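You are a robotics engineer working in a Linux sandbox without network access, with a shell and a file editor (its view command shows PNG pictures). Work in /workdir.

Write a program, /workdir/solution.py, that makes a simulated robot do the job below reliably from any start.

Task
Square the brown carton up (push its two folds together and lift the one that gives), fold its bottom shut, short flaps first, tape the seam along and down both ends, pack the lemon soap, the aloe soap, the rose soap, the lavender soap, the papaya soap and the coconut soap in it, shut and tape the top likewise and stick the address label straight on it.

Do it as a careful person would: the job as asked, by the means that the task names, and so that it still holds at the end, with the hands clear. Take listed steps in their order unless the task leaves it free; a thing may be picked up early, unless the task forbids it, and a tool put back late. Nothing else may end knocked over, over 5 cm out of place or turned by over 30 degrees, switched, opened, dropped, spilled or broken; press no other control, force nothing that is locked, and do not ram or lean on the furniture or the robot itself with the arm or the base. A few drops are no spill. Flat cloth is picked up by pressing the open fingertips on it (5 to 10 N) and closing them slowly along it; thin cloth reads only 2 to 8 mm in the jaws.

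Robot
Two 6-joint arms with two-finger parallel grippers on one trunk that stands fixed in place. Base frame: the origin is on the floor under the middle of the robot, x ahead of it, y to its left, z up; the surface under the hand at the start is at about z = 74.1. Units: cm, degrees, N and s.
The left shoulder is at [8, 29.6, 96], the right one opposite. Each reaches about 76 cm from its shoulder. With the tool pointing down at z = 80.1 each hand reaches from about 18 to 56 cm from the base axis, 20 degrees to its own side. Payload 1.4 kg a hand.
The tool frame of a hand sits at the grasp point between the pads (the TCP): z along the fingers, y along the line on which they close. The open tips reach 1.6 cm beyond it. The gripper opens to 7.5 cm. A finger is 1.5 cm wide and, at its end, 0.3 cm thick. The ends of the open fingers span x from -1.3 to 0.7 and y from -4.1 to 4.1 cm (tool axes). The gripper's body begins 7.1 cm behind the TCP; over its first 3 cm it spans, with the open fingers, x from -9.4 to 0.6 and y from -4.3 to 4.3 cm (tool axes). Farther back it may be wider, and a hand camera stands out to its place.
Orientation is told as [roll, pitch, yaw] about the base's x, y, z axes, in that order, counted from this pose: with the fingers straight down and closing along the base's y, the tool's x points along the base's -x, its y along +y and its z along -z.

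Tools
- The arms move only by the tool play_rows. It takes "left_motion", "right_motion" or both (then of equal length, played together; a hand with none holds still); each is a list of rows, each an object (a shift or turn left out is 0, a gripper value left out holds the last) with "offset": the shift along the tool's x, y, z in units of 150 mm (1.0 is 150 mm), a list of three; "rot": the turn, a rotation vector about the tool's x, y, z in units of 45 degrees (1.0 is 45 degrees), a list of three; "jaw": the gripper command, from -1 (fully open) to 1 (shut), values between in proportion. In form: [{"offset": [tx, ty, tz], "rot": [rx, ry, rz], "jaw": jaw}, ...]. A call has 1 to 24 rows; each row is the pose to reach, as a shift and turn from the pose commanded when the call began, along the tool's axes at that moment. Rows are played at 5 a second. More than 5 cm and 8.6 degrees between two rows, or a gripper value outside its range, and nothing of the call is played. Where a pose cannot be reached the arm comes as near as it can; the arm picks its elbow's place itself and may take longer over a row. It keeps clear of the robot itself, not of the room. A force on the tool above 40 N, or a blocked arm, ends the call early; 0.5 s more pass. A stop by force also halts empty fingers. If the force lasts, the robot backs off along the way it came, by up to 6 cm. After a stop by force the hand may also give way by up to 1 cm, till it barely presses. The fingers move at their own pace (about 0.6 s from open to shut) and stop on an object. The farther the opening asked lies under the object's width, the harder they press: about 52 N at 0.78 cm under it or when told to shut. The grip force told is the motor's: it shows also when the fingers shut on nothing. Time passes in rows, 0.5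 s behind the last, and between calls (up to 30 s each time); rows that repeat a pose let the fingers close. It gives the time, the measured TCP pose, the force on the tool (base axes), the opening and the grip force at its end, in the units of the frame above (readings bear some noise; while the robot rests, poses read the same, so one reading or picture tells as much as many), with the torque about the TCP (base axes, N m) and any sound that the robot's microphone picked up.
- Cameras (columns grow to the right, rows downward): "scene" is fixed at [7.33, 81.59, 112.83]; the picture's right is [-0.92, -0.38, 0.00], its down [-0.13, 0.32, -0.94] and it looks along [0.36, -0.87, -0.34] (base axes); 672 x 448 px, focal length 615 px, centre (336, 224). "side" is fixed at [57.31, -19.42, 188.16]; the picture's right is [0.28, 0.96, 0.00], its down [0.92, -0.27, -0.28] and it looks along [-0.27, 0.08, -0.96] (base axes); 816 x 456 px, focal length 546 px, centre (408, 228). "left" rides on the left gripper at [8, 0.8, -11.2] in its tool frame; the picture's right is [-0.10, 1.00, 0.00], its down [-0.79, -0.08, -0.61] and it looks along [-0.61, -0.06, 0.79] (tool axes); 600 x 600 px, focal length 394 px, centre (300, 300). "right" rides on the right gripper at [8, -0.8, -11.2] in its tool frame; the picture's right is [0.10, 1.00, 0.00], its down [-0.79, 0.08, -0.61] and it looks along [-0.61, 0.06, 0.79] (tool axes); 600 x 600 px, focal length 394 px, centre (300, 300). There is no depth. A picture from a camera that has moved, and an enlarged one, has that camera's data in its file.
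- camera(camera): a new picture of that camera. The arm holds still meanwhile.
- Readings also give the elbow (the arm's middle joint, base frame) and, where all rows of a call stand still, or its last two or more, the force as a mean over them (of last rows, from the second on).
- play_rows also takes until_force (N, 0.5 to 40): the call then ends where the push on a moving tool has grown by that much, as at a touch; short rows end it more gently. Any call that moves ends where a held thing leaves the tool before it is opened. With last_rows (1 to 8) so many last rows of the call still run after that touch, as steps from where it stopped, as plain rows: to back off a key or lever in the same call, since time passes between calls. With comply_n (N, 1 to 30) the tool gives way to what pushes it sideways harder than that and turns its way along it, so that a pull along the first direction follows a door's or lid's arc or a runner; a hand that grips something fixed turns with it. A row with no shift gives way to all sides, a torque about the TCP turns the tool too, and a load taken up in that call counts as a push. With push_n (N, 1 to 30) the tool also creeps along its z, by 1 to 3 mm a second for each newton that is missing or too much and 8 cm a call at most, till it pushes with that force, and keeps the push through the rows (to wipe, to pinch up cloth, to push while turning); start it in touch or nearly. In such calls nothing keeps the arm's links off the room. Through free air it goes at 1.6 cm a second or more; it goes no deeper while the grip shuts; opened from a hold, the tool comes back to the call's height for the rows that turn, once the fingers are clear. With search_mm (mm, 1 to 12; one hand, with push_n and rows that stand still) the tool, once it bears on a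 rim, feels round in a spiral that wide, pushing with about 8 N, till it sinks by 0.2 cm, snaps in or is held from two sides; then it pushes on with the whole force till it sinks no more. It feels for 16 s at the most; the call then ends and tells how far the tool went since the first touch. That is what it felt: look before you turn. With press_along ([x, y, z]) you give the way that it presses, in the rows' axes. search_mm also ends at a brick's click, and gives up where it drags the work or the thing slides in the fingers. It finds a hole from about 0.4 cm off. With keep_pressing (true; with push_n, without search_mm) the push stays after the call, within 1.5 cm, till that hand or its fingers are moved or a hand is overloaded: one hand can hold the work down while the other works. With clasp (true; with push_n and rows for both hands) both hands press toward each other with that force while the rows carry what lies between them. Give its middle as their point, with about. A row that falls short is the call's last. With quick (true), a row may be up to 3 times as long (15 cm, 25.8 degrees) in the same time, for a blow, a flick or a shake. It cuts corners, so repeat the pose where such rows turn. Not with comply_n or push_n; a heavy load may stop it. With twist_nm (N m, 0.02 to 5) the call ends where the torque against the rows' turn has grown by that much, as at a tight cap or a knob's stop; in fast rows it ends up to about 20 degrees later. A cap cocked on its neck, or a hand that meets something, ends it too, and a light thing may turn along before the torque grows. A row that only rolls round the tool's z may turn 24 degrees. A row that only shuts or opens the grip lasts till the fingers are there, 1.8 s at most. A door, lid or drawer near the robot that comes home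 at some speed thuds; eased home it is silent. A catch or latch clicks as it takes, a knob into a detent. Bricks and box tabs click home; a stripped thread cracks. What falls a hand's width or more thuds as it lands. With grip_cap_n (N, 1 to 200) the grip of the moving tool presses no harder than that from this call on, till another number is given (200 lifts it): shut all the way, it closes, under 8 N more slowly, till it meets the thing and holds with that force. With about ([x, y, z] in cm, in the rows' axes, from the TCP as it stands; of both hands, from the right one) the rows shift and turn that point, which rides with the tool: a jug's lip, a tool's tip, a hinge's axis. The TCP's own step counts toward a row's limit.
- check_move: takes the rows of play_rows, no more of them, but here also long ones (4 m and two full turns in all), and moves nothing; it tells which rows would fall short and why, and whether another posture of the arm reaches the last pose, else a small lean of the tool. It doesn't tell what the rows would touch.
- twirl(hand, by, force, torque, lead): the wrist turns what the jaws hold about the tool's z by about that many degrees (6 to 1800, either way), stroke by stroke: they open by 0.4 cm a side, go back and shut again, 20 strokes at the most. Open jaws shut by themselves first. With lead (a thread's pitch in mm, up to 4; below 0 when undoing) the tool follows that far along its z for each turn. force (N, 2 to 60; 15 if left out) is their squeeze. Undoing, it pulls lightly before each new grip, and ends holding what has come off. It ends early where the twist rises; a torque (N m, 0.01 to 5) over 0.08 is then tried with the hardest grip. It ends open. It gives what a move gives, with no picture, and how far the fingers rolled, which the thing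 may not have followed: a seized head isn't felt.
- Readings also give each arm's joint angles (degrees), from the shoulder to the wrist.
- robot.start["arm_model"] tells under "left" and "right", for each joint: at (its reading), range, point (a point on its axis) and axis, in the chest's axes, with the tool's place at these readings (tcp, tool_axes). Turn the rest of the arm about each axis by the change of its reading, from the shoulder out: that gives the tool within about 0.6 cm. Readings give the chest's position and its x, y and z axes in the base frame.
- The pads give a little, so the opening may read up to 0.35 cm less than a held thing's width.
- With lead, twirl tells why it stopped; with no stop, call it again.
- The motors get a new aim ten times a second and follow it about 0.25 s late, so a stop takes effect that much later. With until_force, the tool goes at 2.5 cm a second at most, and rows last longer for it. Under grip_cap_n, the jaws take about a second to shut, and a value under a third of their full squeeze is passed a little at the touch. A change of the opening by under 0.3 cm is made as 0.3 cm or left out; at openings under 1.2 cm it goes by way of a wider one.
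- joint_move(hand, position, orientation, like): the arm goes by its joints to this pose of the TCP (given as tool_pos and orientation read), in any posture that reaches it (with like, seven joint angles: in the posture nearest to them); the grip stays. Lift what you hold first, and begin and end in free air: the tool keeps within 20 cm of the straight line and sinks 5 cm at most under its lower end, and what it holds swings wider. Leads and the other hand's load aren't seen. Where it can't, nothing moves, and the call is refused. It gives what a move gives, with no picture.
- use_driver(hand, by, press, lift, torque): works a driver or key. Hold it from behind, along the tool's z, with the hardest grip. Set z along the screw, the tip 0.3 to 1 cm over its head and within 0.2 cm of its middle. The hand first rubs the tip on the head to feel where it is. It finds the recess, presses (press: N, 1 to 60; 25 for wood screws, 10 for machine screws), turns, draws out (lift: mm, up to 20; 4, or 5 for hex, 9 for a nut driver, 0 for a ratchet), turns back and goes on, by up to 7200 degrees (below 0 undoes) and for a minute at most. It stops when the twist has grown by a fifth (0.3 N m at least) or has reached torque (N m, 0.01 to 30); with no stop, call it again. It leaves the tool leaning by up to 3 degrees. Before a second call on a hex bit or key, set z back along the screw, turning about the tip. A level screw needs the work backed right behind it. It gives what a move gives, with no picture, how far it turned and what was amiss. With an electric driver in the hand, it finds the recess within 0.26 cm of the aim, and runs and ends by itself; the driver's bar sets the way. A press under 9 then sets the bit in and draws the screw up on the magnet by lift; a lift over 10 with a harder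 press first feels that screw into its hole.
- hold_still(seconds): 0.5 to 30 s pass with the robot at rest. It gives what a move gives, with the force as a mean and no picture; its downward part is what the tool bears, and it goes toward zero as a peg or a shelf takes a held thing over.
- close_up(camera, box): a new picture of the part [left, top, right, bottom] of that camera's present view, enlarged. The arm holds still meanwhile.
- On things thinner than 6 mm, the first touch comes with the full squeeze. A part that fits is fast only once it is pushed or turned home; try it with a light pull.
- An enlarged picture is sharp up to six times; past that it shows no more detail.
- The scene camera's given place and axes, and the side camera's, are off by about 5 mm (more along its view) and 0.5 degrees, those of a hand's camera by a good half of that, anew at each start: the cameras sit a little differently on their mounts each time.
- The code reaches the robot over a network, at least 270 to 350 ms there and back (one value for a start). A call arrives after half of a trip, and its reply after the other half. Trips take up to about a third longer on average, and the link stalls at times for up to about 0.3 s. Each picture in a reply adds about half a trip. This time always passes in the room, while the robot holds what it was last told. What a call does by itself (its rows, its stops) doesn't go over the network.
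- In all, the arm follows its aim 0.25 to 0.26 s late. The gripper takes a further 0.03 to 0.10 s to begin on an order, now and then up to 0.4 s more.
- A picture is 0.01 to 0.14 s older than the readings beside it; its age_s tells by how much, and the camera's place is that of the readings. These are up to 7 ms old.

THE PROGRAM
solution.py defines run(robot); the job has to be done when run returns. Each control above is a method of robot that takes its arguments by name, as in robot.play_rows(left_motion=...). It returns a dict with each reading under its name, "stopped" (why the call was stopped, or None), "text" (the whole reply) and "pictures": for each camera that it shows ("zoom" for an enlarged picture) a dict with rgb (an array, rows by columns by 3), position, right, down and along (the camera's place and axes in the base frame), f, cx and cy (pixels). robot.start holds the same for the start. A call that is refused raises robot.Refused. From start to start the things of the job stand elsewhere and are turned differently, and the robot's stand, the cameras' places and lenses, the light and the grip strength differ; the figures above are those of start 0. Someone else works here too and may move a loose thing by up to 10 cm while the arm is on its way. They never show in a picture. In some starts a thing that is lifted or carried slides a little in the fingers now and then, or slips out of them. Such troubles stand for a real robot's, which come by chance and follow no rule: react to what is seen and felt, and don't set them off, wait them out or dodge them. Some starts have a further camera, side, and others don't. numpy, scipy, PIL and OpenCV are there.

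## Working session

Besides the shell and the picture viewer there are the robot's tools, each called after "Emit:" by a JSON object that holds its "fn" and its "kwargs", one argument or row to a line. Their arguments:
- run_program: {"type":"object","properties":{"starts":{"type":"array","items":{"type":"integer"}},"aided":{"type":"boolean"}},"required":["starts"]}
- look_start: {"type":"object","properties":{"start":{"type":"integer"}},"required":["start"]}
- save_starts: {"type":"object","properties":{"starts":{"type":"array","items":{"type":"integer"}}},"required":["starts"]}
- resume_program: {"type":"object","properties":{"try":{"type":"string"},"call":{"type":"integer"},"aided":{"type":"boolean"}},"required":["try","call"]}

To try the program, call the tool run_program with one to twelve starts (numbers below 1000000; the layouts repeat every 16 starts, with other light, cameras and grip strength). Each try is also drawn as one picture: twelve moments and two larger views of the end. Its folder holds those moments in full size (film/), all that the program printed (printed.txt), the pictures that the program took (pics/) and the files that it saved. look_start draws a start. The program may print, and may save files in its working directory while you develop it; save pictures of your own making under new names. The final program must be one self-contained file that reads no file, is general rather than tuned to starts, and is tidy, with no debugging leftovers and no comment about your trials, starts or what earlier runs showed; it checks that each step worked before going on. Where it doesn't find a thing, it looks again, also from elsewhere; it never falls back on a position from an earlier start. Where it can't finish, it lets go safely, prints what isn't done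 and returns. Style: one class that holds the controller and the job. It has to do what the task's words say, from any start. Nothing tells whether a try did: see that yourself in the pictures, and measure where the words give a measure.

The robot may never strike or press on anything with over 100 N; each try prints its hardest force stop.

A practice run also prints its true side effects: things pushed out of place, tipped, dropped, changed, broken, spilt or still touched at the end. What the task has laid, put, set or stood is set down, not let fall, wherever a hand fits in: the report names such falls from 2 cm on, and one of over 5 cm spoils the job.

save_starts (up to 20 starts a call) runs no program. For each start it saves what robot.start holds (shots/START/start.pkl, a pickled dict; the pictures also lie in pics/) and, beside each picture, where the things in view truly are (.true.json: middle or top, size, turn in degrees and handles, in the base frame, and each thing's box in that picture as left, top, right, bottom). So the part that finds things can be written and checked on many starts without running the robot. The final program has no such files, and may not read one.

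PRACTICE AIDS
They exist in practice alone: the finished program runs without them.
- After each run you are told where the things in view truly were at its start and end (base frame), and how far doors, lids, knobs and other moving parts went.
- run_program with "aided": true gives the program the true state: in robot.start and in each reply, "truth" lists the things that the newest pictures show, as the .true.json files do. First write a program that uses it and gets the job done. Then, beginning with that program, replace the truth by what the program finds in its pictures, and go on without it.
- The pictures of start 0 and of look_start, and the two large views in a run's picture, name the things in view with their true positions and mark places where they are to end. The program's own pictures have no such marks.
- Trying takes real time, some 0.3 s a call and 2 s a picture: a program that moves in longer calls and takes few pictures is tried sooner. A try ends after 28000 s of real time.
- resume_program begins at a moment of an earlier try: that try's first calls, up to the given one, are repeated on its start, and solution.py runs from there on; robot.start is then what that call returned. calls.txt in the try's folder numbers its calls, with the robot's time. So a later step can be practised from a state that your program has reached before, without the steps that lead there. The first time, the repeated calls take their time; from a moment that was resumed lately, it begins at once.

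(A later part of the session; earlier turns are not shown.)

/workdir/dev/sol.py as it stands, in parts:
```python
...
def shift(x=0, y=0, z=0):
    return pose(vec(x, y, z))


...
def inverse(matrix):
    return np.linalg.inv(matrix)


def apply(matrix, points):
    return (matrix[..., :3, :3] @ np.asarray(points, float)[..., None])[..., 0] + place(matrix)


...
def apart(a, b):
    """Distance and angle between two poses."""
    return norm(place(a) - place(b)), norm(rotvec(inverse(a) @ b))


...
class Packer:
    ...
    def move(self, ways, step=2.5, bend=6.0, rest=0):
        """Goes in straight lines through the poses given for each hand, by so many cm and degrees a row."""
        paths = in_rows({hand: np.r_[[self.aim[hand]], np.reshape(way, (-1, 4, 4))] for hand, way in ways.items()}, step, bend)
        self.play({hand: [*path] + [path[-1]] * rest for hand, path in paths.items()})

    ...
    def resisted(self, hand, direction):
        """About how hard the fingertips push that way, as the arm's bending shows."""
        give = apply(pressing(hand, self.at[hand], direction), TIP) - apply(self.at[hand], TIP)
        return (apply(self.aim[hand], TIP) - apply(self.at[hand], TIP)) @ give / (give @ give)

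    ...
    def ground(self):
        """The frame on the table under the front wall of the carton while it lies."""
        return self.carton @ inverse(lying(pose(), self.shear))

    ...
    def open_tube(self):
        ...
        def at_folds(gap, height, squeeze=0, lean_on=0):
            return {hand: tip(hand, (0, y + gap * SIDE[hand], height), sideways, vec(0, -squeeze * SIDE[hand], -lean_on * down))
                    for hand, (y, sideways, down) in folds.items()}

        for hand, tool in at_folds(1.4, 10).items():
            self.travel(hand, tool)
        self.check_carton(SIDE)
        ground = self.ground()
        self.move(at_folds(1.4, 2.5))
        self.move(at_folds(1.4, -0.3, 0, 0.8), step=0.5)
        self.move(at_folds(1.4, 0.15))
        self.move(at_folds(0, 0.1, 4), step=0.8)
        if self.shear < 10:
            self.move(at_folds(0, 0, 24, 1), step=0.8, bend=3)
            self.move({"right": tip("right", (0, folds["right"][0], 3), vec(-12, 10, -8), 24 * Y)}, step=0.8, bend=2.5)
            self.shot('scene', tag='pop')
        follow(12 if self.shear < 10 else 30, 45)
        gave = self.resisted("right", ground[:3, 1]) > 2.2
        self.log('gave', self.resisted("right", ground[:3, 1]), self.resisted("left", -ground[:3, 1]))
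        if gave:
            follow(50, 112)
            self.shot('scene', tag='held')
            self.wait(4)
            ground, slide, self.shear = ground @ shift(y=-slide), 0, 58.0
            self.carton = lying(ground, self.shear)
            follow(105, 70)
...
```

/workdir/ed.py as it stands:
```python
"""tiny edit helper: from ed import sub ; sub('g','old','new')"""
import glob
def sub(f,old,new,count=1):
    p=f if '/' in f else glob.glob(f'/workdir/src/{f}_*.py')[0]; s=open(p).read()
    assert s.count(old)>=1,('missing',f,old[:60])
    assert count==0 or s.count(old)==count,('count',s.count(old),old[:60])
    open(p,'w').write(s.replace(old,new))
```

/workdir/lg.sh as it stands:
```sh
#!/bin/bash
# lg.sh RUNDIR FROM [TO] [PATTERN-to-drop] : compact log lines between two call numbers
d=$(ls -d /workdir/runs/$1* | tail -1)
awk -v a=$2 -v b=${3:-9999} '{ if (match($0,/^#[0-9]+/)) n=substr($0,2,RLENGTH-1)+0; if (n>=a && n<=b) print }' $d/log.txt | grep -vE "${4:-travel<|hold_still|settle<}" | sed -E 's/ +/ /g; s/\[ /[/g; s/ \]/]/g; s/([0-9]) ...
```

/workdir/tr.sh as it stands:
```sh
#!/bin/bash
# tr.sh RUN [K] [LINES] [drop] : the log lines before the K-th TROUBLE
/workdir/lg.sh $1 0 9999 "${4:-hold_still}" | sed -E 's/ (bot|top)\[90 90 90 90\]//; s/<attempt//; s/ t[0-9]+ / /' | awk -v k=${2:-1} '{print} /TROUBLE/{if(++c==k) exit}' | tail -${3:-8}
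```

Emit:
{"fn": "run_program", "kwargs": {
  "starts": [65,66,76,78,52,53,54,55],
  "aided": true
}}

```text
start 65: the program ran to its end; ended at 2364 s after 1149 calls; force stops 0; side effects: none; picture: runs/084_start65/film.png
truly, at the start (base frame, cm): brown carton middle [48.4, -2.2, 75.5], turned -97.0 degrees; lemon soap middle [60.5, 26.4, 77.8], turned 79.0 degrees; brown carton inside top [44.0, -1.7, 83.7], turned -97.0 degrees; aloe soap middle [62.3, 35.5, 77.8], turned 79.0 degrees; rose soap middle [50.5, 28.4, 77.8], turned 79.0 degrees; lavender soap middle [52.3, 37.5, 77.8], turned 79.0 degrees; papaya soap middle [40.5, 30.5, 77.8], turned 79.0 degrees; coconut soap middle [42.4, 39.5, 77.8], turned 79.0 degrees; address label middle [48.8, -55.4, 83.9], turned -89.0 degrees; brown carton front bottom flap middle [39.4, -1.1, 75.5], turned to 0.0 degrees (shut 90.0, open 0.0); brown carton left bottom flap middle [40.1, 1.8, 76.2], turned to 0.0 degrees (shut 90.0, open 0.0); brown carton back bottom flap middle [37.4, -17.0, 76.4], turned to 0.0 degrees (shut 90.0, open 0.0); brown carton right bottom flap middle [37.4, -20.0, 75.8], turned to -0.0 degrees (shut 90.0, open 0.0); brown carton left wall middle [48.8, 0.8, 76.2], turned to 2.0 degrees (shut 90.0, open 0.0); brown carton back wall middle [46.5, -18.1, 76.4], turned to 178.0 degrees (shut 90.0, open 0.0); brown carton right wall middle [46.1, -21.1, 75.8], turned to 2.0 degrees (shut 90.0, open 0.0)
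truly, at the end (base frame, cm): brown carton middle [47.4, -2.9, 80.6], turned -47.0 degrees; lemon soap middle [47.9, -10.5, 77.5], turned 41.0 degrees; aloe soap middle [43.3, -14.7, 77.5], turned 42.0 degrees; rose soap middle [42.5, -5.0, 77.4], turned 42.0 degrees; lavender soap middle [37.5, -8.7, 77.5], turned 44.0 degrees; papaya soap middle [45.6, -7.8, 80.4], turned 41.0 degrees; coconut soap middle [40.8, -11.7, 80.4], turned 43.0 degrees; address label middle [37.1, -9.1, 85.8], turned 44.0 degrees; brown carton back top flap middle [38.5, -11.4, 85.6], turned to 90.2 degrees (shut 90.0, open 0.0); brown carton back wall middle [35.5, -14.2, 80.6], turned to 90.2 degrees (shut 90.0, open 0.0); brown carton right top flap middle [46.4, -13.7, 85.2], turned to 89.9 degrees (shut 90.0, open 0.0); red tape gun middle [45.9, -41.5, 79.3], turned 1.0 degrees; brown carton right wall middle [49.2, -16.7, 80.6], turned to 89.8 degrees (shut 90.0, open 0.0); soap board middle [52.0, 32.9, 75.8], turned 79.0 degrees; brown carton left top flap middle [36.6, -3.4, 85.2], turned to 89.9 degrees (shut 90.0, open 0.0); brown carton front top flap middle [44.5, -5.7, 85.6], turned to 90.2 degrees (shut 90.0, open 0.0)
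truly, parts that move: brown carton front bottom flap turns from 90 (shut) to 0 (open) degrees: 0 at the start, 0 to 90.4 on the way, 90 at the end; brown carton left bottom flap turns from 90 (shut) to 0 (open) degrees: 0 at the start, 0 to 153.7 on the way, 89.7 at the end; brown carton back bottom flap turns from 90 (shut) to 0 (open) degrees: 0 at the start, -6.7 to 90.4 on the way, 90 at the end; brown carton right bottom flap turns from 90 (shut) to 0 (open) degrees: -0 at the start, -2.8 to 150.5 on the way, 89.7 at the end; brown carton left wall turns from 90 (shut) to 0 (open) degrees: 2 at the start, 2 to 135 on the way, 89.8 at the end; brown carton back wall turns from 90 (shut) to 0 (open) degrees: 178 at the start, 45 to 178 on the way, 90.2 at the end; brown carton right wall turns from 90 (shut) to 0 (open) degrees: 2 at the start, 2 to 135 on the way, 89.8 at the end; brown carton back top flap turns from 90 (shut) to 0 (open) degrees: 0 at the start, -3.1 to 90.3 on the way, 90.2 at the end
pack: the fingers missed the aloe
tape: the tape doesn't hold the flaps
tape: the tape doesn't hold the flaps

start 66: the program ran to its end; ended at 1940 s after 939 calls; force stops 0; side effects: none; picture: runs/084_start66/film.png
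truly, at the start (base frame, cm): brown carton middle [36.7, 3.6, 75.1], turned -76.0 degrees; lemon soap middle [55.4, 43.3, 77.6], turned 154.0 degrees; brown carton inside top [32.4, 2.5, 83.3], turned -76.0 degrees; aloe soap middle [47.7, 47.1, 77.6], turned 154.0 degrees; rose soap middle [51.0, 34.2, 77.6], turned 154.0 degrees; lavender soap middle [43.3, 38.0, 77.6], turned 154.0 degrees; papaya soap middle [46.5, 25.2, 77.6], turned 154.0 degrees; coconut soap middle [38.8, 28.9, 77.6], turned 154.0 degrees; address label middle [41.7, -47.0, 83.6], turned -92.0 degrees; brown carton left bottom flap middle [27.5, 4.4, 75.8], turned to 0.0 degrees (shut 90.0, open 0.0); brown carton front bottom flap middle [27.9, 1.4, 75.1], turned to 0.0 degrees (shut 90.0, open 0.0); brown carton left wall middle [36.0, 6.6, 75.8], turned to 2.0 degrees (shut 90.0, open 0.0); brown carton back bottom flap middle [31.8, -14.1, 76.1], turned to 0.0 degrees (shut 90.0, open 0.0); brown carton back wall middle [40.7, -11.8, 76.1], turned to 178.0 degrees (shut 90.0, open 0.0); brown carton left top flap middle [44.5, 8.7, 75.8], turned to 0.0 degrees (shut 90.0, open 0.0); brown carton front top flap middle [45.6, 5.9, 75.1], turned to 0.0 degrees (shut 90.0, open 0.0)
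truly, at the end (base frame, cm): brown carton middle [46.6, -3.7, 80.2], turned -49.0 degrees; lemon soap middle [47.0, -11.6, 77.1], turned 39.0 degrees; aloe soap middle [41.8, -15.3, 77.1], turned 41.0 degrees; rose soap middle [41.6, -5.6, 77.0], turned 44.0 degrees; lavender soap middle [36.2, -9.8, 77.1], turned 41.0 degrees; papaya soap middle [44.6, -8.6, 80.1], turned 41.0 degrees; coconut soap middle [39.7, -12.7, 80.1], turned 42.0 degrees; address label middle [36.1, -9.3, 85.5], turned 42.0 degrees; red tape gun middle [40.6, -33.2, 78.9], turned -2.0 degrees; brown carton back top flap middle [37.4, -11.9, 85.2], turned to 90.1 degrees (shut 90.0, open 0.0); brown carton back wall middle [34.3, -14.6, 80.2], turned to 90.2 degrees (shut 90.0, open 0.0); brown carton right top flap middle [45.2, -14.5, 84.9], turned to 89.9 degrees (shut 90.0, open 0.0); packing tool board middle [40.4, -40.5, 75.5], turned -92.0 degrees; label feeder middle [44.3, -47.0, 79.8], turned -92.0 degrees; soap board middle [47.4, 36.6, 75.5], turned 154.0 degrees; brown carton right wall middle [47.8, -17.6, 80.2], turned to 89.8 degrees (shut 90.0, open 0.0)
truly, parts that move: brown carton left bottom flap turns from 90 (shut) to 0 (open) degrees: 0 at the start, -2.5 to 150.6 on the way, 89.7 at the end; brown carton front bottom flap turns from 90 (shut) to 0 (open) degrees: 0 at the start, -0.4 to 90.4 on the way, 90 at the end; brown carton left wall turns from 90 (shut) to 0 (open) degrees: 2 at the start, 2 to 135 on the way, 89.8 at the end; brown carton back bottom flap turns from 90 (shut) to 0 (open) degrees: 0 at the start, -12 to 90.4 on the way, 90 at the end; brown carton back wall turns from 90 (shut) to 0 (open) degrees: 178 at the start, 45 to 178 on the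 way, 90.2 at the end; brown carton left top flap turns from 90 (shut) to 0 (open) degrees: 0 at the start, -0.4 to 139.2 on the way, 89.9 at the end; brown carton front top flap turns from 90 (shut) to 0 (open) degrees: 0 at the start, 0 to 90.3 on the way, 90.2 at the end; brown carton right top flap turns from 90 (shut) to 0 (open) degrees: -0 at the start, -1.5 to 112.7 on the way, 89.9 at the end

start 76: the program ran to its end; ended at 2325 s after 1072 calls; force stops 1, the hardest at 71 N; side effects: pc goods on the floor; pc soap0 on the floor; pc soap1 on the floor; pc soap2 on the floor; pc soap3 on the floor; pc soap4 on the floor; picture: runs/084_start76/film.png
truly, at the start (base frame, cm): brown carton middle [36.4, 8.6, 75.2], turned -91.0 degrees; lemon soap middle [29.6, 29.0, 77.5], turned -9.0 degrees; brown carton inside top [31.9, 8.7, 83.4], turned -91.0 degrees; aloe soap middle [39.1, 27.4, 77.5], turned -9.0 degrees; rose soap middle [31.4, 39.8, 77.5], turned -9.0 degrees; lavender soap middle [40.9, 38.3, 77.5], turned -9.0 degrees; papaya soap middle [33.2, 50.7, 77.5], turned -9.0 degrees; coconut soap middle [42.7, 49.1, 77.5], turned -9.0 degrees; address label middle [39.1, -42.4, 83.7], turned -91.0 degrees; brown carton back bottom flap middle [26.9, -7.2, 76.2], turned to 0.0 degrees (shut 90.0, open 0.0); brown carton back wall middle [36.0, -7.4, 76.2], turned to 178.0 degrees (shut 90.0, open 0.0); brown carton front bottom flap middle [27.3, 8.8, 75.2], turned to 0.0 degrees (shut 90.0, open 0.0); brown carton left bottom flap middle [27.7, 11.8, 75.9], turned to 0.0 degrees (shut 90.0, open 0.0); brown carton left wall middle [36.5, 11.6, 75.9], turned to 2.0 degrees (shut 90.0, open 0.0); brown carton back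 top flap middle [45.1, -7.6, 76.2], turned to 0.0 degrees (shut 90.0, open 0.0); soap board middle [36.0, 38.4, 75.6], turned -9.0 degrees
truly, at the end (base frame, cm): brown carton middle [40.9, 6.1, 80.3], turned -46.0 degrees; lemon soap middle [27.1, 183.8, 2.0], turned -115.0 degrees; brown carton inside top [35.0, 0.4, 75.8], turned -46.0 degrees; aloe soap middle [55.1, 134.7, 2.0], turned -164.0 degrees; rose soap middle [39.1, 79.9, 2.0], turned 2.0 degrees; lavender soap middle [21.9, 130.2, 2.0], turned 163.0 degrees; papaya soap middle [-58.9, 65.0, 2.0], turned -125.0 degrees; coconut soap middle [4.7, 86.4, 2.0], turned -130.0 degrees; address label middle [39.1, -42.4, 83.7], turned -91.0 degrees; red tape gun middle [25.4, -37.7, 79.1], turned 70.0 degrees; brown carton left top flap middle [27.4, 8.3, 89.1], turned to -1.2 degrees (shut 90.0, open 0.0); label feeder middle [41.7, -42.4, 79.9], turned -91.0 degrees; packing tool board middle [37.8, -35.9, 75.6], turned -91.0 degrees; brown carton back top flap middle [29.5, -5.6, 89.4], turned to 1.1 degrees (shut 90.0, open 0.0); brown carton right top flap middle [42.8, -7.9, 89.1], turned to 0.7 degrees (shut 90.0, open 0.0); brown carton front top flap middle [40.8, 6.0, 89.4], turned to 0.6 degrees (shut 90.0, open 0.0)
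truly, parts that move: brown carton back bottom flap turns from 90 (shut) to 0 (open) degrees: 0 at the start, -19.1 to 90.3 on the way, 90.2 at the end; brown carton back wall turns from 90 (shut) to 0 (open) degrees: 178 at the start, 45 to 178 on the way, 92.1 at the end; brown carton front bottom flap turns from 90 (shut) to 0 (open) degrees: 0 at the start, -0.4 to 90.4 on the way, 90.3 at the end; brown carton left bottom flap turns from 90 (shut) to 0 (open) degrees: 0 at the start, 0 to 158.2 on the way, 92.5 at the end; brown carton left wall turns from 90 (shut) to 0 (open) degrees: 2 at the start, 2 to 135 on the way, 87.9 at the end; brown carton back top flap turns from 90 (shut) to 0 (open) degrees: 0 at the start, 0 to 1.2 on the way, 1.1 at the end; brown carton left top flap turns from 90 (shut) to 0 (open) degrees: 0 at the start, -1.4 to 0.2 on the way, -1.2 at the end; brown carton front top flap turns from 90 (shut) to 0 (open) degrees: 0 at the start, 0 to 2.1 on the way, 0.6 at the end
open_tube: stopped in row 17 (left hand): the force on the tool passed its limit at 71 N (the readings are from after the stop); the commanded pose is now the measured one
stand_up: stopped in row 2 (left hand): the arm was blocked (arm near the robot's body); the commanded pose is now the measured one
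tape: the tape doesn't hold the flaps
tape: the tape doesn't hold the flaps
tape: the tape doesn't hold the flaps
tape: the tape doesn't hold the flaps
pack: the lemon has moved
recover: the lemon can't be found
recover: the lemon can't be found
pack: the lemon can't be found
recover: a pose is out of reach
recover: a pose is out of reach
recover: the lemon can't be found
pack: the lemon can't be found
recover: the lemon can't be found
Stopped: recover keeps failing. Not done: the lemon soap, the aloe soap, the rose soap, the lavender soap, the papaya soap, the coconut soap, the top, the label.

start 78: the program ran to its end; ended at 1410 s after 700 calls; force stops 0; side effects: none; picture: runs/084_start78/film.png
truly, at the start (base frame, cm): brown carton middle [44.8, 6.3, 75.2], turned -96.0 degrees; lemon soap middle [48.6, 46.8, 77.7], turned -123.0 degrees; brown carton inside top [40.3, 6.7, 83.4], turned -96.0 degrees; aloe soap middle [43.2, 38.7, 77.7], turned -123.0 degrees; rose soap middle [57.1, 41.2, 77.7], turned -123.0 degrees; lavender soap middle [51.8, 33.1, 77.7], turned -123.0 degrees; papaya soap middle [65.6, 35.5, 77.7], turned -123.0 degrees; coconut soap middle [60.3, 27.5, 77.7], turned -123.0 degrees; address label middle [42.0, -45.6, 83.7], turned -95.0 degrees; brown carton back bottom flap middle [34.0, -8.7, 76.2], turned to 0.0 degrees (shut 90.0, open 0.0); brown carton front bottom flap middle [35.7, 7.2, 75.2], turned to 0.0 degrees (shut 90.0, open 0.0); brown carton left bottom flap middle [36.4, 10.2, 75.9], turned to 0.0 degrees (shut 90.0, open 0.0); brown carton right bottom flap middle [34.1, -11.7, 75.5], turned to -0.0 degrees (shut 90.0, open 0.0); brown carton back wall middle [43.1, -9.6, 76.2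], turned to 178.0 degrees (shut 90.0, open 0.0); brown carton left wall middle [45.1, 9.3, 75.9], turned to 2.0 degrees (shut 90.0, open 0.0); brown carton right wall middle [42.7, -12.7, 75.5], turned to 2.0 degrees (shut 90.0, open 0.0)
truly, at the end (base frame, cm): brown carton middle [33.8, -14.2, 88.2], turned -45.0 degrees; lemon soap middle [48.6, 46.8, 77.7], turned -123.0 degrees; brown carton inside top [39.6, -8.5, 92.7], turned -45.0 degrees; aloe soap middle [43.2, 38.7, 77.7], turned -123.0 degrees; rose soap middle [57.1, 41.2, 77.7], turned -123.0 degrees; lavender soap middle [51.8, 33.1, 77.7], turned -123.0 degrees; papaya soap middle [65.6, 35.5, 77.7], turned -123.0 degrees; coconut soap middle [60.3, 27.5, 77.7], turned -123.0 degrees; address label middle [42.0, -45.6, 83.7], turned -95.0 degrees; red tape gun middle [27.5, -40.7, 79.1], turned 53.0 degrees; brown carton front bottom flap middle [36.7, -11.4, 93.2], turned to 90.5 degrees (shut 90.0, open 0.0); brown carton right bottom flap middle [44.7, -13.6, 92.7], turned to 93.2 degrees (shut 90.0, open 0.0); brown carton right wall middle [47.5, -16.5, 88.2], turned to 89.5 degrees (shut 90.0, open 0.0); brown carton front top flap middle [33.9, -14.1, 79.1], turned to 2.2 degrees (shut 90.0, open 0.0); packing tool board middle [41.0, -39.1, 75.6], turned -95.0 degrees; label feeder middle [44.6, -45.8, 79.9], turned -95.0 degrees
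truly, parts that move: brown carton back bottom flap turns from 90 (shut) to 0 (open) degrees: 0 at the start, -10.2 to 90.5 on the way, 90.5 at the end; brown carton front bottom flap turns from 90 (shut) to 0 (open) degrees: 0 at the start, -0.5 to 90.5 on the way, 90.5 at the end; brown carton left bottom flap turns from 90 (shut) to 0 (open) degrees: 0 at the start, -0.8 to 156.9 on the way, 95.5 at the end; brown carton right bottom flap turns from 90 (shut) to 0 (open) degrees: -0 at the start, -1.1 to 151.6 on the way, 93.2 at the end; brown carton back wall turns from 90 (shut) to 0 (open) degrees: 178 at the start, 45 to 178 on the way, 90.5 at the end; brown carton left wall turns from 90 (shut) to 0 (open) degrees: 2 at the start, 2 to 135 on the way, 89.5 at the end; brown carton right wall turns from 90 (shut) to 0 (open) degrees: 2 at the start, 2 to 135 on the way, 89.5 at the end; brown carton left top flap turns from 90 (shut) to 0 (open) degrees: 0 at the start, -0.1 to 0 on the way, -0.1 at the end
tape: the tape doesn't hold the flaps
tape: the carton has moved
tape: the carton has moved
tape: the tape doesn't hold the flaps
tape: the carton has moved
tape: the tape doesn't hold the flaps
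tape: the carton has moved
tape: the carton has moved
Stopped: tape keeps failing. Not done: the bottom, the lemon soap, the aloe soap, the rose soap, the lavender soap, the papaya soap, the coconut soap, the top, the label.

start 52: the program ran to its end; ended at 2433 s after 1120 calls; force stops 3, the hardest at 46 N; side effects: none; picture: runs/084_start52/film.png
truly, at the start (base frame, cm): brown carton middle [26.9, 0.6, 75.4], turned -80.0 degrees; lemon soap middle [45.7, 28.5, 77.9], turned 75.0 degrees; brown carton inside top [22.5, -0.2, 83.6], turned -80.0 degrees; aloe soap middle [48.0, 37.5, 77.9], turned 75.0 degrees; rose soap middle [35.2, 31.2, 77.9], turned 75.0 degrees; lavender soap middle [37.6, 40.3, 77.9], turned 75.0 degrees; papaya soap middle [24.8, 34.0, 77.9], turned 75.0 degrees; coconut soap middle [27.2, 43.0, 77.9], turned 75.0 degrees; address label middle [41.1, -50.8, 83.8], turned -84.0 degrees; brown carton left wall middle [26.4, 3.5, 76.1], turned to 2.0 degrees (shut 90.0, open 0.0); brown carton left top flap middle [35.0, 5.0, 76.1], turned to 0.0 degrees (shut 90.0, open 0.0); brown carton left bottom flap middle [17.8, 2.1, 76.1], turned to 0.0 degrees (shut 90.0, open 0.0); brown carton front top flap middle [35.9, 2.1, 75.4], turned to 0.0 degrees (shut 90.0, open 0.0); brown carton front bottom flap middle [17.9, -1.0, 75.4], turned to 0.0 degrees (shut 90.0, open 0.0); brown carton back wall middle [29.6, -15.2, 76.3], turned to 178.0 degrees (shut 90.0, open 0.0); brown carton back top flap middle [38.6, -13.6, 76.3], turned to 0.0 degrees (shut 90.0, open 0.0)
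truly, at the end (base frame, cm): brown carton middle [46.2, -2.8, 80.4], turned -50.0 degrees; aloe soap middle [41.8, -14.4, 77.5], turned 40.0 degrees; rose soap middle [41.8, -5.5, 77.3], turned 40.0 degrees; lavender soap middle [36.4, -8.2, 77.4], turned 39.0 degrees; papaya soap middle [45.0, -8.1, 80.6], turned 34.0 degrees; coconut soap middle [40.0, -12.3, 80.6], turned 38.0 degrees; address label middle [35.6, -8.2, 85.7], turned 40.0 degrees; red tape gun middle [37.9, -37.5, 79.2], turned 5.0 degrees; soap board middle [37.0, 35.6, 75.8], turned 75.0 degrees; brown carton back top flap middle [36.8, -10.8, 85.5], turned to 90.2 degrees (shut 90.0, open 0.0); brown carton back wall middle [33.6, -13.4, 80.4], turned to 90.2 degrees (shut 90.0, open 0.0); brown carton right top flap middle [44.5, -13.6, 85.1], turned to 89.9 degrees (shut 90.0, open 0.0); packing tool board middle [38.9, -44.6, 75.8], turned -84.0 degrees; brown carton right wall middle [47.1, -16.7, 80.4], turned to 89.8 degrees (shut 90.0, open 0.0); label feeder middle [43.7, -50.5, 80.1], turned -84.0 degrees; brown carton front top flap middle [43.0, -5.4, 85.5], turned to 90.2 degrees (shut 90.0, open 0.0)
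truly, parts that move: brown carton left wall turns from 90 (shut) to 0 (open) degrees: 2 at the start, 2 to 135 on the way, 89.8 at the end; brown carton left top flap turns from 90 (shut) to 0 (open) degrees: 0 at the start, -3.4 to 137.6 on the way, 89.9 at the end; brown carton left bottom flap turns from 90 (shut) to 0 (open) degrees: 0 at the start, 0 to 155.4 on the way, 89.7 at the end; brown carton front top flap turns from 90 (shut) to 0 (open) degrees: 0 at the start, -0.3 to 90.3 on the way, 90.2 at the end; brown carton front bottom flap turns from 90 (shut) to 0 (open) degrees: 0 at the start, 0 to 90.5 on the way, 90 at the end; brown carton back wall turns from 90 (shut) to 0 (open) degrees: 178 at the start, 45 to 178 on the way, 90.2 at the end; brown carton back top flap turns from 90 (shut) to 0 (open) degrees: 0 at the start, -2.1 to 90.3 on the way, 90.2 at the end; brown carton back bottom flap turns from 90 (shut) to 0 (open) degrees: 0 at the start, -18.5 to 90.5 on the way, 90 at the end
open_tube: stopped in row 11 (left hand): the force on the tool passed its limit at 45 N (the readings are from after the stop); the commanded pose is now the measured one
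open_tube: stopped in row 12 (left hand): the force on the tool passed its limit at 46 N (the readings are from after the stop); the commanded pose is now the measured one
open_tube: stopped in row 12 (left hand): the force on the tool passed its limit at 43 N (the readings are from after the stop); the commanded pose is now the measured one
pack: stopped in row 3 (left hand): the held thing left the tool; the commanded pose is now the measured one
recover: stopped in row 1 (left hand): the held thing left the tool; the commanded pose is now the measured one
recover: a pose is out of reach
pack: the fingers missed the coconut
pack: stopped in row 1 (left hand): the held thing left the tool; the commanded pose is now the measured one
recover: a pose is out of reach

start 53: the program ran to its end; ended at 2218 s after 1057 calls; force stops 0; side effects: none; picture: runs/084_start53/film.png
truly, at the start (base frame, cm): brown carton middle [44.4, -14.1, 75.0], turned -109.0 degrees; lemon soap middle [59.7, 28.3, 77.4], turned -178.0 degrees; brown carton inside top [40.2, -12.6, 83.2], turned -109.0 degrees; aloe soap middle [50.2, 28.0, 77.4], turned -178.0 degrees; rose soap middle [60.0, 18.2, 77.4], turned -178.0 degrees; lavender soap middle [50.5, 17.9, 77.4], turned -178.0 degrees; papaya soap middle [60.3, 8.2, 77.4], turned -178.0 degrees; coconut soap middle [50.8, 7.9, 77.4], turned -178.0 degrees; address label middle [45.0, -67.9, 83.4], turned -80.0 degrees; brown carton front bottom flap middle [35.8, -11.0, 75.0], turned to 0.0 degrees (shut 90.0, open 0.0); brown carton left bottom flap middle [37.2, -8.3, 75.7], turned to 0.0 degrees (shut 90.0, open 0.0); brown carton back bottom flap middle [30.5, -26.1, 75.9], turned to 0.0 degrees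 (shut 90.0, open 0.0); brown carton left wall middle [45.4, -11.2, 75.7], turned to 2.0 degrees (shut 90.0, open 0.0); brown carton right bottom flap middle [29.8, -29.1, 75.3], turned to -0.0 degrees (shut 90.0, open 0.0); brown carton back wall middle [39.1, -29.2, 75.9], turned to 178.0 degrees (shut 90.0, open 0.0); brown carton right wall middle [38.1, -32.0, 75.3], turned to 2.0 degrees (shut 90.0, open 0.0)
truly, at the end (base frame, cm): brown carton middle [46.9, -3.0, 80.1], turned -47.0 degrees; lemon soap middle [47.4, -10.9, 77.0], turned -137.0 degrees; brown carton inside top [40.9, -8.5, 75.6], turned -47.0 degrees; aloe soap middle [42.9, -14.8, 77.0], turned -137.0 degrees; rose soap middle [41.8, -4.6, 76.9], turned 42.0 degrees; lavender soap middle [38.0, -9.4, 76.8], turned 43.0 degrees; papaya soap middle [44.3, -7.8, 79.8], turned -138.0 degrees; coconut soap middle [39.9, -12.0, 79.8], turned -134.0 degrees; address label middle [36.5, -8.7, 85.3], turned 46.0 degrees; brown carton back top flap middle [38.0, -11.4, 85.1], turned to 90.2 degrees (shut 90.0, open 0.0); brown carton back wall middle [35.0, -14.2, 80.1], turned to 90.3 degrees (shut 90.0, open 0.0); brown carton right top flap middle [45.8, -13.8, 84.7], turned to 89.9 degrees (shut 90.0, open 0.0); brown carton right wall middle [48.6, -16.8, 80.1], turned to 89.7 degrees (shut 90.0, open 0.0); brown carton left top flap middle [36.1, -3.3, 84.2], turned to 97.0 degrees (shut 90.0, open 0.0); brown carton front top flap middle [43.9, -5.7, 85.1], turned to 90.2 degrees (shut 90.0, open 0.0); red tape gun middle [40.5, -54.5, 78.8], turned 9.0 degrees
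truly, parts that move: brown carton front bottom flap turns from 90 (shut) to 0 (open) degrees: 0 at the start, 0 to 90.6 on the way, 90 at the end; brown carton left bottom flap turns from 90 (shut) to 0 (open) degrees: 0 at the start, -0.1 to 158.1 on the way, 89.7 at the end; brown carton back bottom flap turns from 90 (shut) to 0 (open) degrees: 0 at the start, -12.4 to 90.5 on the way, 90 at the end; brown carton left wall turns from 90 (shut) to 0 (open) degrees: 2 at the start, 2 to 135 on the way, 89.7 at the end; brown carton right bottom flap turns from 90 (shut) to 0 (open) degrees: -0 at the start, -2.8 to 153.5 on the way, 89.7 at the end; brown carton back wall turns from 90 (shut) to 0 (open) degrees: 178 at the start, 45 to 178 on the way, 90.3 at the end; brown carton right wall turns from 90 (shut) to 0 (open) degrees: 2 at the start, 2 to 135 on the way, 89.7 at the end; brown carton left top flap turns from 90 (shut) to 0 (open) degrees: 0 at the start, -0.4 to 159.4 on the way, 97 at the end
pack: the lavender has moved
tape: the tape doesn't hold the flaps

start 54: the program ran to its end; ended at 554 s after 234 calls; force stops 1, the hardest at 40 N; side effects: pc goods on the floor; pc soap0 on the floor; pc soap1 on the floor; pc soap2 on the floor; pc soap3 on the floor; pc soap4 on the floor; picture: runs/084_start54/film.png
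truly, at the start (base frame, cm): brown carton middle [42.0, -5.1, 75.4], turned -78.0 degrees; lemon soap middle [45.6, 21.0, 77.9], turned 19.0 degrees; brown carton inside top [37.7, -6.1, 83.6], turned -78.0 degrees; aloe soap middle [54.0, 23.9, 77.9], turned 19.0 degrees; rose soap middle [42.4, 30.3, 77.9], turned 19.0 degrees; lavender soap middle [50.8, 33.2, 77.9], turned 19.0 degrees; papaya soap middle [39.2, 39.6, 77.9], turned 19.0 degrees; coconut soap middle [47.6, 42.5, 77.9], turned 19.0 degrees; address label middle [51.4, -56.1, 83.9], turned -80.0 degrees; brown carton left bottom flap middle [32.9, -4.0, 76.1], turned to 0.0 degrees (shut 90.0, open 0.0); brown carton front bottom flap middle [33.1, -7.1, 75.4], turned to 0.0 degrees (shut 90.0, open 0.0); brown carton left wall middle [41.4, -2.2, 76.1], turned to 2.0 degrees (shut 90.0, open 0.0); soap board middle [46.8, 31.2, 75.8], turned 19.0 degrees; brown carton back bottom flap middle [36.5, -22.7, 76.4], turned to 0.0 degrees (shut 90.0, open 0.0); brown carton left top flap middle [50.0, -0.3, 76.1], turned to 0.0 degrees (shut 90.0, open 0.0); brown carton right bottom flap middle [37.5, -25.5, 75.7], turned to -0.0 degrees (shut 90.0, open 0.0)
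truly, at the end (base frame, cm): brown carton middle [45.5, 45.1, 75.4], turned -87.0 degrees; lemon soap middle [54.4, 82.8, 4.8], turned -98.0 degrees; brown carton inside top [41.1, 44.9, 83.6], turned -87.0 degrees; aloe soap middle [53.1, 75.6, 2.3], turned -8.0 degrees; rose soap middle [43.3, 70.7, 3.2], turned -63.0 degrees; lavender soap middle [53.1, 62.0, 2.3], turned 5.0 degrees; papaya soap middle [42.7, 98.3, 2.3], turned 4.0 degrees; coconut soap middle [49.8, 97.0, 2.3], turned -22.0 degrees; address label middle [51.4, -56.1, 83.9], turned -80.0 degrees; brown carton back bottom flap middle [37.1, 28.7, 76.4], turned to 0.3 degrees (shut 90.0, open 0.0); brown carton right bottom flap middle [37.6, 25.7, 75.7], turned to 0.0 degrees (shut 90.0, open 0.0); red tape gun middle [47.3, -42.7, 79.2], turned 10.0 degrees; brown carton front bottom flap middle [36.4, 44.7, 75.4], turned to 0.0 degrees (shut 90.0, open 0.0); brown carton back wall middle [46.3, 29.1, 76.4], turned to 178.0 degrees (shut 90.0, open 0.0); brown carton left bottom flap middle [36.7, 47.7, 76.1], turned to 0.3 degrees (shut 90.0, open 0.0); brown carton right wall middle [46.4, 26.1, 75.7], turned to 2.0 degrees (shut 90.0, open 0.0)
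truly, parts that move: brown carton left bottom flap turns from 90 (shut) to 0 (open) degrees: 0 at the start, 0 to 0.4 on the way, 0.3 at the end; brown carton front bottom flap turns from 90 (shut) to 0 (open) degrees: 0 at the start, -0.1 to 0 on the way, 0 at the end; brown carton left wall turns from 90 (shut) to 0 (open) degrees: 2 at the start, 2 to 2 on the way, 2 at the end; brown carton back bottom flap turns from 90 (shut) to 0 (open) degrees: 0 at the start, 0 to 0.4 on the way, 0.3 at the end; brown carton left top flap turns from 90 (shut) to 0 (open) degrees: 0 at the start, 0 to 0.4 on the way, 0.4 at the end; brown carton right bottom flap turns from 90 (shut) to 0 (open) degrees: -0 at the start, -0.1 to 0.1 on the way, 0 at the end; brown carton front top flap turns from 90 (shut) to 0 (open) degrees: 0 at the start, 0 to 0 on the way, -0 at the end; brown carton back wall turns from 90 (shut) to 0 (open) degrees: 178 at the start, 178 to 178 on the way, 178 at the end
open_tube: stopped in row 20 (left hand): the force on the tool passed its limit at 40 N (the readings are from after the stop); the commanded pose is now the measured one
open_tube: the right arm can't reach that far
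Stopped: open_tube keeps failing. Not done: the bottom, the lemon soap, the aloe soap, the rose soap, the lavender soap, the papaya soap, the coconut soap, the top, the label.

start 55: the program ran to its end; ended at 2384 s after 1195 calls; force stops 0; side effects: none; picture: runs/084_start55/film.png
truly, at the start (base frame, cm): brown carton middle [42.4, -3.9, 74.3], turned -97.0 degrees; lemon soap middle [41.0, 38.6, 76.8], turned -97.0 degrees; brown carton inside top [38.0, -3.4, 82.5], turned -97.0 degrees; aloe soap middle [40.0, 30.1, 76.8], turned -97.0 degrees; rose soap middle [50.7, 37.5, 76.8], turned -97.0 degrees; lavender soap middle [49.6, 28.9, 76.8], turned -97.0 degrees; papaya soap middle [60.3, 36.3, 76.8], turned -97.0 degrees; coconut soap middle [59.3, 27.7, 76.8], turned -97.0 degrees; address label middle [49.3, -54.3, 82.7], turned -85.0 degrees; brown carton front bottom flap middle [33.3, -2.8, 74.3], turned to 0.0 degrees (shut 90.0, open 0.0); brown carton left bottom flap middle [34.1, 0.1, 75.0], turned to 0.0 degrees (shut 90.0, open 0.0); brown carton back bottom flap middle [31.3, -18.7, 75.3], turned to 0.0 degrees (shut 90.0, open 0.0); brown carton left wall middle [42.8, -0.9, 75.0], turned to 2.0 degrees (shut 90.0, open 0.0); brown carton right bottom flap middle [31.4, -21.7, 74.6], turned to -0.0 degrees (shut 90.0, open 0.0); brown carton back wall middle [40.4, -19.8, 75.3], turned to 178.0 degrees (shut 90.0, open 0.0); brown carton right wall middle [40.0, -22.8, 74.6], turned to 2.0 degrees (shut 90.0, open 0.0)
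truly, at the end (base frame, cm): brown carton middle [46.5, -3.1, 79.4], turned -47.0 degrees; lemon soap middle [47.0, -11.1, 76.4], turned -138.0 degrees; aloe soap middle [42.3, -14.8, 76.4], turned -138.0 degrees; rose soap middle [41.1, -5.2, 76.3], turned -139.0 degrees; lavender soap middle [36.8, -8.8, 76.4], turned -137.0 degrees; papaya soap middle [44.7, -8.4, 79.6], turned -138.0 degrees; coconut soap middle [40.3, -12.7, 79.6], turned -139.0 degrees; address label middle [35.4, -8.8, 84.6], turned 42.0 degrees; brown carton back top flap middle [37.5, -11.5, 84.4], turned to 90.2 degrees (shut 90.0, open 0.0); brown carton back wall middle [34.5, -14.2, 79.4], turned to 90.1 degrees (shut 90.0, open 0.0); brown carton right top flap middle [45.3, -13.9, 84.0], turned to 89.9 degrees (shut 90.0, open 0.0); red tape gun middle [46.3, -40.6, 78.1], turned 4.0 degrees; brown carton right wall middle [48.1, -16.9, 79.4], turned to 89.9 degrees (shut 90.0, open 0.0); soap board middle [49.6, 33.2, 74.7], turned -97.0 degrees; brown carton left top flap middle [35.7, -3.4, 84.0], turned to 89.9 degrees (shut 90.0, open 0.0); brown carton front top flap middle [43.5, -5.9, 84.4], turned to 90.2 degrees (shut 90.0, open 0.0)
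truly, parts that move: brown carton front bottom flap turns from 90 (shut) to 0 (open) degrees: 0 at the start, 0 to 90.6 on the way, 90 at the end; brown carton left bottom flap turns from 90 (shut) to 0 (open) degrees: 0 at the start, -0.3 to 158.7 on the way, 89.7 at the end; brown carton back bottom flap turns from 90 (shut) to 0 (open) degrees: 0 at the start, -16.6 to 90.6 on the way, 90 at the end; brown carton left wall turns from 90 (shut) to 0 (open) degrees: 2 at the start, 2 to 135 on the way, 89.9 at the end; brown carton right bottom flap turns from 90 (shut) to 0 (open) degrees: -0 at the start, -1.4 to 158.2 on the way, 89.7 at the end; brown carton back wall turns from 90 (shut) to 0 (open) degrees: 178 at the start, 45 to 178 on the way, 90.1 at the end; brown carton right wall turns from 90 (shut) to 0 (open) degrees: 2 at the start, 2 to 135 on the way, 89.9 at the end; brown carton left top flap turns from 90 (shut) to 0 (open) degrees: 0 at the start, -0.9 to 137.2 on the way, 89.9 at the end
tape: the tape doesn't hold the flaps
tape: the tape doesn't hold the flaps
tape: the tape doesn't hold the flaps
```

```bash
cd /workdir; for r in 54 76 52; do CUT=175 ./tr.sh 084_start$r 1 7 | sed -E 's/ w0.0//g; s/open_tube //' | head -6; echo; done;  CUT=175 ./lg.sh 084_start54 74 112 | grep -E "open_tube|FIT|gave" | sed -E 's/ w0.0//g; s/ t[0-9]+ / /; s/open_tube<attempt //; s/ e\[[^]]*\]//g' | head -24
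```

```text
#101 |L [47.5 12.8 79.6] e[0.4 -0.1 0.7] F[0 1 0] |R [41.8 -28.5 79.7] e[0.3 0.1 0.6] F[1 0 1] 
#102 |L [46.7 13.4 76.6] e[0.6 -0.4 2.2] F[-2 2 7] |R [41.5 -28.5 76.7] e[0.3 0.1 0.8] F[0 -1 2] 
#103 |L [46.9 13.2 76.9] e[-0.2 0.3 0.4] F[0 1 1] |R [41.5 -28.5 76.8] e[0.1 0.1 0.1] F[0 1 2] 
#104 |L [46.8 11.1 77.2] e[0.4 1.5 0.1] F[1 4 1] |R [41.6 -27 76.8] e[-0.8 -1.7 0.1] F[-2 -3 0] 
#105 |L [46.7 10.4 77.1] e[4.7 8 -1.6] F[2 23 6] |R [41.7 -26.2 76.8] e[-2.7 -11.2 -1.6] F[-5 -22 3] 
#106 |R [42 -26.7 80] e[-2.4 -11.7 1.6] F[1 0 0] stopped in row 20 (left hand): the force on the tool passed its limit at 40 N (the readings are fr

#144 |L [39.2 52.8 76.4] e[0.8 -0.1 2.2] F[-1 -1 8] |R [41.4 11.2 76.6] e[0.3 0.3 1.6] F[-1 0 6] 
#145 |L [39.4 52.9 76.6] e[-0.1 -0.1 0.5] F[-1 0 0] |R [41.5 11.3 76.7] e[-0.1 0 0.5] F[0 2 2] 
#146 |L [39.5 52.2 76.5] e[0.5 3.2 0.4] F[-3 6 4] |R [41.7 13.7 77.3] e[0.4 -2.2 0.2] F[0 -2 0] 
#147 |L [39.4 51.3 76.4] e[5.1 13.6 -1.1] F[-2 22 9] |R [41.6 14.5 77.6] e[4.1 -15.9 -7.1] F[-1 -24 3] 
 !! margin right -4.4 [64 72.6 26.8 34 109.1 52]
#148 |R [42.3 25.5 92.6] e[4.8 -4.9 8] F[1 2 2] stopped in row 17 (left hand): the force on the tool passed its limit at 71 N (the readings are fro

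#89 |L [40.5 14.4 77] e[4.2 6.6 -1.8] F[3 21 6] |R [34.9 -22.7 76.9] e[-4.9 -11.7 -2.8] F[-5 -22 4] 
#90 |R [35.1 -22.6 79.6] e[-4.5 -11.5 -3.2] F[-6 -25 3] 
#91 shot scene pop: C[38.5 -4.6 77.2] u81 z[-4.1 57.2 0] sh2 bot[? 0 ? 0] top[? 0 ? 0] 
#92 follow<|L [40.8 15.2 77] e[0.9 2.1 -1] F[1 6 2] |R [34.7 -21.2 86.7] e[-1.9 -5.4 -1.1] F[-3 -10 1] 
gave 10.638667713286377 5.618741542193262
#93 follow<|L [41.1 14.5 76.9] e[1.2 1.5 -1.1] F[-1 1 1] |R [34.3 -22.1 88.9] e[-2.4 -6.3 1.1] F[-1 0 0] stopped in row 11 (left hand): the force on t

#75 follow<open_tube |L [39.4 3 79] F[2 0 -1] |R [44.2 -24.5 86.2] F[1 0 -1] 
gave -0.256128814162695 0.010735384065958366
#76 |L [37.1 9.3 84.5] F[1 0 0] |R [46.1 -30.5 94.3] F[0 -1 0] 
#82 FIT q0.90 C[40.5 -4.1 75.6] u97 z[0 57.3 0] sh2 err[0 -0.1 0] 0.4 sh0
#82 STEP open_tube
#86 make_room<open_tube |L [38.1 8.2 77.7] F[-1 1 6] |R [41.8 -16.1 77.9] F[0 0 5] 
#87 make_room<open_tube |L [45.9 3.9 77.7] F[-3 3 7] |R [43.1 -20.6 77.9] F[-2 2 10] 
#88 make_room<open_tube |L [45.8 4.2 81.7] F[1 0 -1] |R [42.7 -20.6 82.3] F[0 0 0] 
#94 FIT q0.90 C[44.8 -8.4 75.6] u83 z[0 57.3 0] sh2 err[0 -0.1 0] 0.5 sh0
#100 FIT q0.87 C[44.8 -8.4 75.6] u82 z[0 57.3 0] sh2 err[-0.1 -0.1 0] 0.2 sh0
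#101 |L [47.5 12.8 79.6] F[0 1 0] |R [41.8 -28.5 79.7] F[1 0 1] 
#102 |L [46.7 13.4 76.6] F[-2 2 7] |R [41.5 -28.5 76.7] F[0 -1 2] 
#103 |L [46.9 13.2 76.9] F[0 1 1] |R [41.5 -28.5 76.8] F[0 1 2] 
#104 |L [46.8 11.1 77.2] F[1 4 1] |R [41.6 -27 76.8] F[-2 -3 0] 
#105 |L [46.7 10.4 77.1] F[2 23 6] |R [41.7 -26.2 76.8] F[-5 -22 3] 
#106 |R [42 -26.7 80] F[1 0 0] stopped in row 20 (left hand): the force on the tool passed its limit at 40 N (the readings are fr
```

```bash
cd /workdir && for r in 65 66 76 78 52 53 54 55; do echo -n "$r: "; grep -E "^gave|shot scene pop" runs/084_start$r/log.txt | sed -E 's/.*z\[ *(-?[0-9.]+) +(-?[0-9.]+).*\] (sh[0-9]+).*/\1 \3/; s/gave (-?[0-9]+\.[0-9])[0-9]* .*/g\1;/' | tr '\n' ' '; echo; done; CUT=175 ./lg.sh 084_start54 66 74 | grep -E "open_tube|FIT|gave" | sed -E 's/ w0.0//g; s/ t[0-9]+ / /; s/open_tube<attempt //'; ls runs/084_start{54,52,76}/im/*pop.png | head -20 | tr '\n' ' '
```

```text
65: 0.1 sh14 g6.4; 
66: 0.1 sh16 g6.0; 
76: -0. sh2 g0.4; -0.1 sh2 g0.5; -0. sh2 g0.7; 
78: 0. sh16 g6.0; 
52: -4.1 sh2 g10.6; -4.3 sh2 g10.5; -4. sh2 g10.1; -0.1 sh14 g6.4; 
53: 0.1 sh13 g7.0; 
54: -2.2 sh2 g-0.2; -5.1 sh2 g0.6; -5.9 sh2 g0.2; 0.1 sh2 g0.5; -0. sh2 g0.6; -0. sh2 g0.3; 
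55: 0.1 sh14 g6.1; 
#67 FIT q0.86 C[43 -13.1 75.6] u103 z[0 57.3 0] sh2 err[-0.1 -0.1 0] 0.4 sh0
#68 |L [38.1 7.7 79.4] e[0.3 0.1 0.6] F[0 0 0] |R [46.9 -33.4 79.7] e[0 -0.1 0.7] F[0 -1 0] 
#69 |L [37.3 8.2 76.6] e[0.9 -0.6 2.1] F[-2 4 9] |R [46.8 -33.4 76.6] e[0.3 -0.2 0.8] F[-1 0 4] 
#70 |L [37.4 8.2 76.8] e[-0.4 0.5 0.3] F[-3 3 4] |R [46.8 -33.3 76.8] e[-0.1 -0.1 0.1] F[1 0 -1] 
#71 |L [38.8 4.8 77.7] e[-0.3 0.4 -0.1] F[-1 0 0] |R [46.7 -32.1 76.7] e[0.8 -2.2 0.4] F[0 -3 4] 
#72 |L [40.3 -2.5 83.1] e[-0.2 0.4 -0.3] F[1 0 -1] |R [43.8 -23.7 76.7] e[3 -3.4 0.8] F[2 -9 5] 
#73 |R [41.4 -23.3 78.5] e[0 -2.9 -0.8] F[2 -6 -1] 
runs/084_start52/im/091_scene_pop.png runs/084_start52/im/116_scene_pop.png runs/084_start52/im/141_scene_pop.png runs/084_start52/im/166_scene_pop.png runs/084_start54/im/074_scene_pop.png runs/084_start54/im/128_scene_pop.png runs/084_start54/im/149_scene_pop.png runs/084_start54/im/170_scene_pop.png runs/084_start54/im/191_scene_pop.png runs/084_start54/im/212_scene_pop.png runs/084_start76/im/085_scene_pop.png runs/084_start76/im/106_scene_pop.png runs/084_start76/im/127_scene_pop.png 
```

```bash
cd /workdir && cat > tmp/e1.py <<'E'
import sys; sys.path.insert(0,'/workdir')
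from ed import sub
sub('g','''        self.move(at_folds(1.4, 0.15))
        self.move(at_folds(0, 0.1, 4), step=0.8)
        if self.shear < 10:
            self.move(at_folds(0, 0, 24, 1), step=0.8, bend=3)
''','''        ground = ground @ shift(y=apply(inverse(ground) @ self.at["left"], TIP)[1] - folds["left"][0])
        for squeeze in (3, 8, 15, 24) if self.shear < 10 else (3,):
            self.move(at_folds(0, 0, squeeze, 1), step=0.8, bend=3)
            self.log('squeeze', squeeze, *[apply(inverse(ground) @ self.at[hand], TIP) - vec(0, folds[hand][0], 0) for hand in SIDE])
            if squeeze > 3 and any(apart(tool, self.at[hand])[0] > 2.8 for hand, tool in at_folds(0, 0).items()):
                raise RuntimeError("a finger has slipped off its fold")
        if self.shear < 10:
''')
sub('g','''        self.move(at_folds(1.4, 2.5))
        self.move(at_folds(1.4, -0.3, 0, 0.8), step=0.5)
''','''        self.move(at_folds(1.4, 2.5))
        self.move(at_folds(1.1, -0.3, 0, 0.8), step=0.5)
''')
sub('g','gave = self.resisted("right", ground[:3, 1]) > 2.2','gave = 2.2 < self.resisted("right", ground[:3, 1]) < 8.7')
E
python3 tmp/e1.py; CUT=200 ./tr.sh 084_start78 1 70 'travel<|hold_still|settle<|round_edge' | grep -A40 "STEP tape" | sed -E 's/ e\[[^]]*\]//g; s/believed.*carton//; s/ w[0-9.]+//g' | tail -24 | cut -c1-150
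```

```text
#332 GUN [-12.1 1 96 1 2] roller [-11 0.2 1.1]  moved [-0.1 0 -0.1] 1
#333 GUN [-12.1 1 96 1 2] roller [-11 0.2 1.1]  moved [-0.1 0 -0.1] 1
#335 GUN [-10.3 1.3 90 1 0.5] roller [-8.9 0.2 1.5]  moved [-0.1 0 -0.1] 1
#336 GUN [-10.3 1.3 90 1 0.5] roller [-8.9 0.2 1.5]  moved [-0.1 0 -0.1] 1
#338 roll<lay_tape |R [38.8 -7 114.5] F[0 -1 3] |L [34.7 -3 94.1] F[-2 2 19] ; rip, rip; rip
#339 GUN [-4.6 1.2 65 0.5 -6] roller [-4.8 0.6 0.9]  moved [-0.1 0 -0.1] 1
 !! gap arms 0.9
#340 tape |L [32 0.1 97.8] F[0 -1 1] 
touch left [-13.2 -42 110] 3.0
#342 tape |L [38.5 1.6 94.3] F[0 0 11] 
#344 roll<lay_tape |R [21.9 11.1 109.6] F[0 0 -4] |L [38.5 1.6 94.3] F[0 0 19] ; rip, rip, rip; rip
#345 GUN [11.4 1.2 40 1 -3] roller [12.6 -0.1 -0.5]  moved [-0.1 0 -0.1] 1
#347 GUN [13.2 0.3 40 0.5 -0.5] roller [13.6 -0.1 -0.7]  moved [-0.1 0 -0.1] 1
#348 GUN [13.2 0.3 40 0.5 -0.5] roller [13.6 -0.1 -0.7]  moved [-0.1 0 -0.1] 1
#350 GUN [13.1 -1.5 40 0 -1] roller [13.6 -0.3 -1.8]  moved [-0.1 0 -0.1] 1
#351 GUN [13.1 -1.5 40 0 -1] roller [13.6 -0.3 -1.8]  moved [-0.1 0 -0.1] 1
#352 roll<tape |R [21.4 11.2 104.6] F[-5 4 -3] |L [38.3 1.7 94.2] F[2 -2 17] ; rip, rip
#353 GUN [12.6 -4.1 40 -7 -2] roller [12.4 0.6 -4.7]  moved [-0.1 0 -0.1] 1
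#354 roll<<genexpr> |R [25.3 7.4 108.1] F[-3 6 -5] |L [38.3 1.7 94.2] F[2 -3 17] ; snap
#355 GUN [13.3 -3.5 60 -7 0] roller [13 0.8 -4.9]  moved [-0.1 0 -0.1] 1
#356 roll<tape |R [24.3 8.2 109.1] F[0 -1 -5] |L [38.5 1.6 94.3] F[0 0 16] 
#357 GUN [15.6 -4 62 0 0] roller [14.9 0.3 -4.6]  moved [-0.1 0 -0.1] 1
#358 tape |L [38.6 2.3 96.8] F[-1 0 -1] 
#360 tape |R [26 6.9 120.5] F[0 0 -5] 
```

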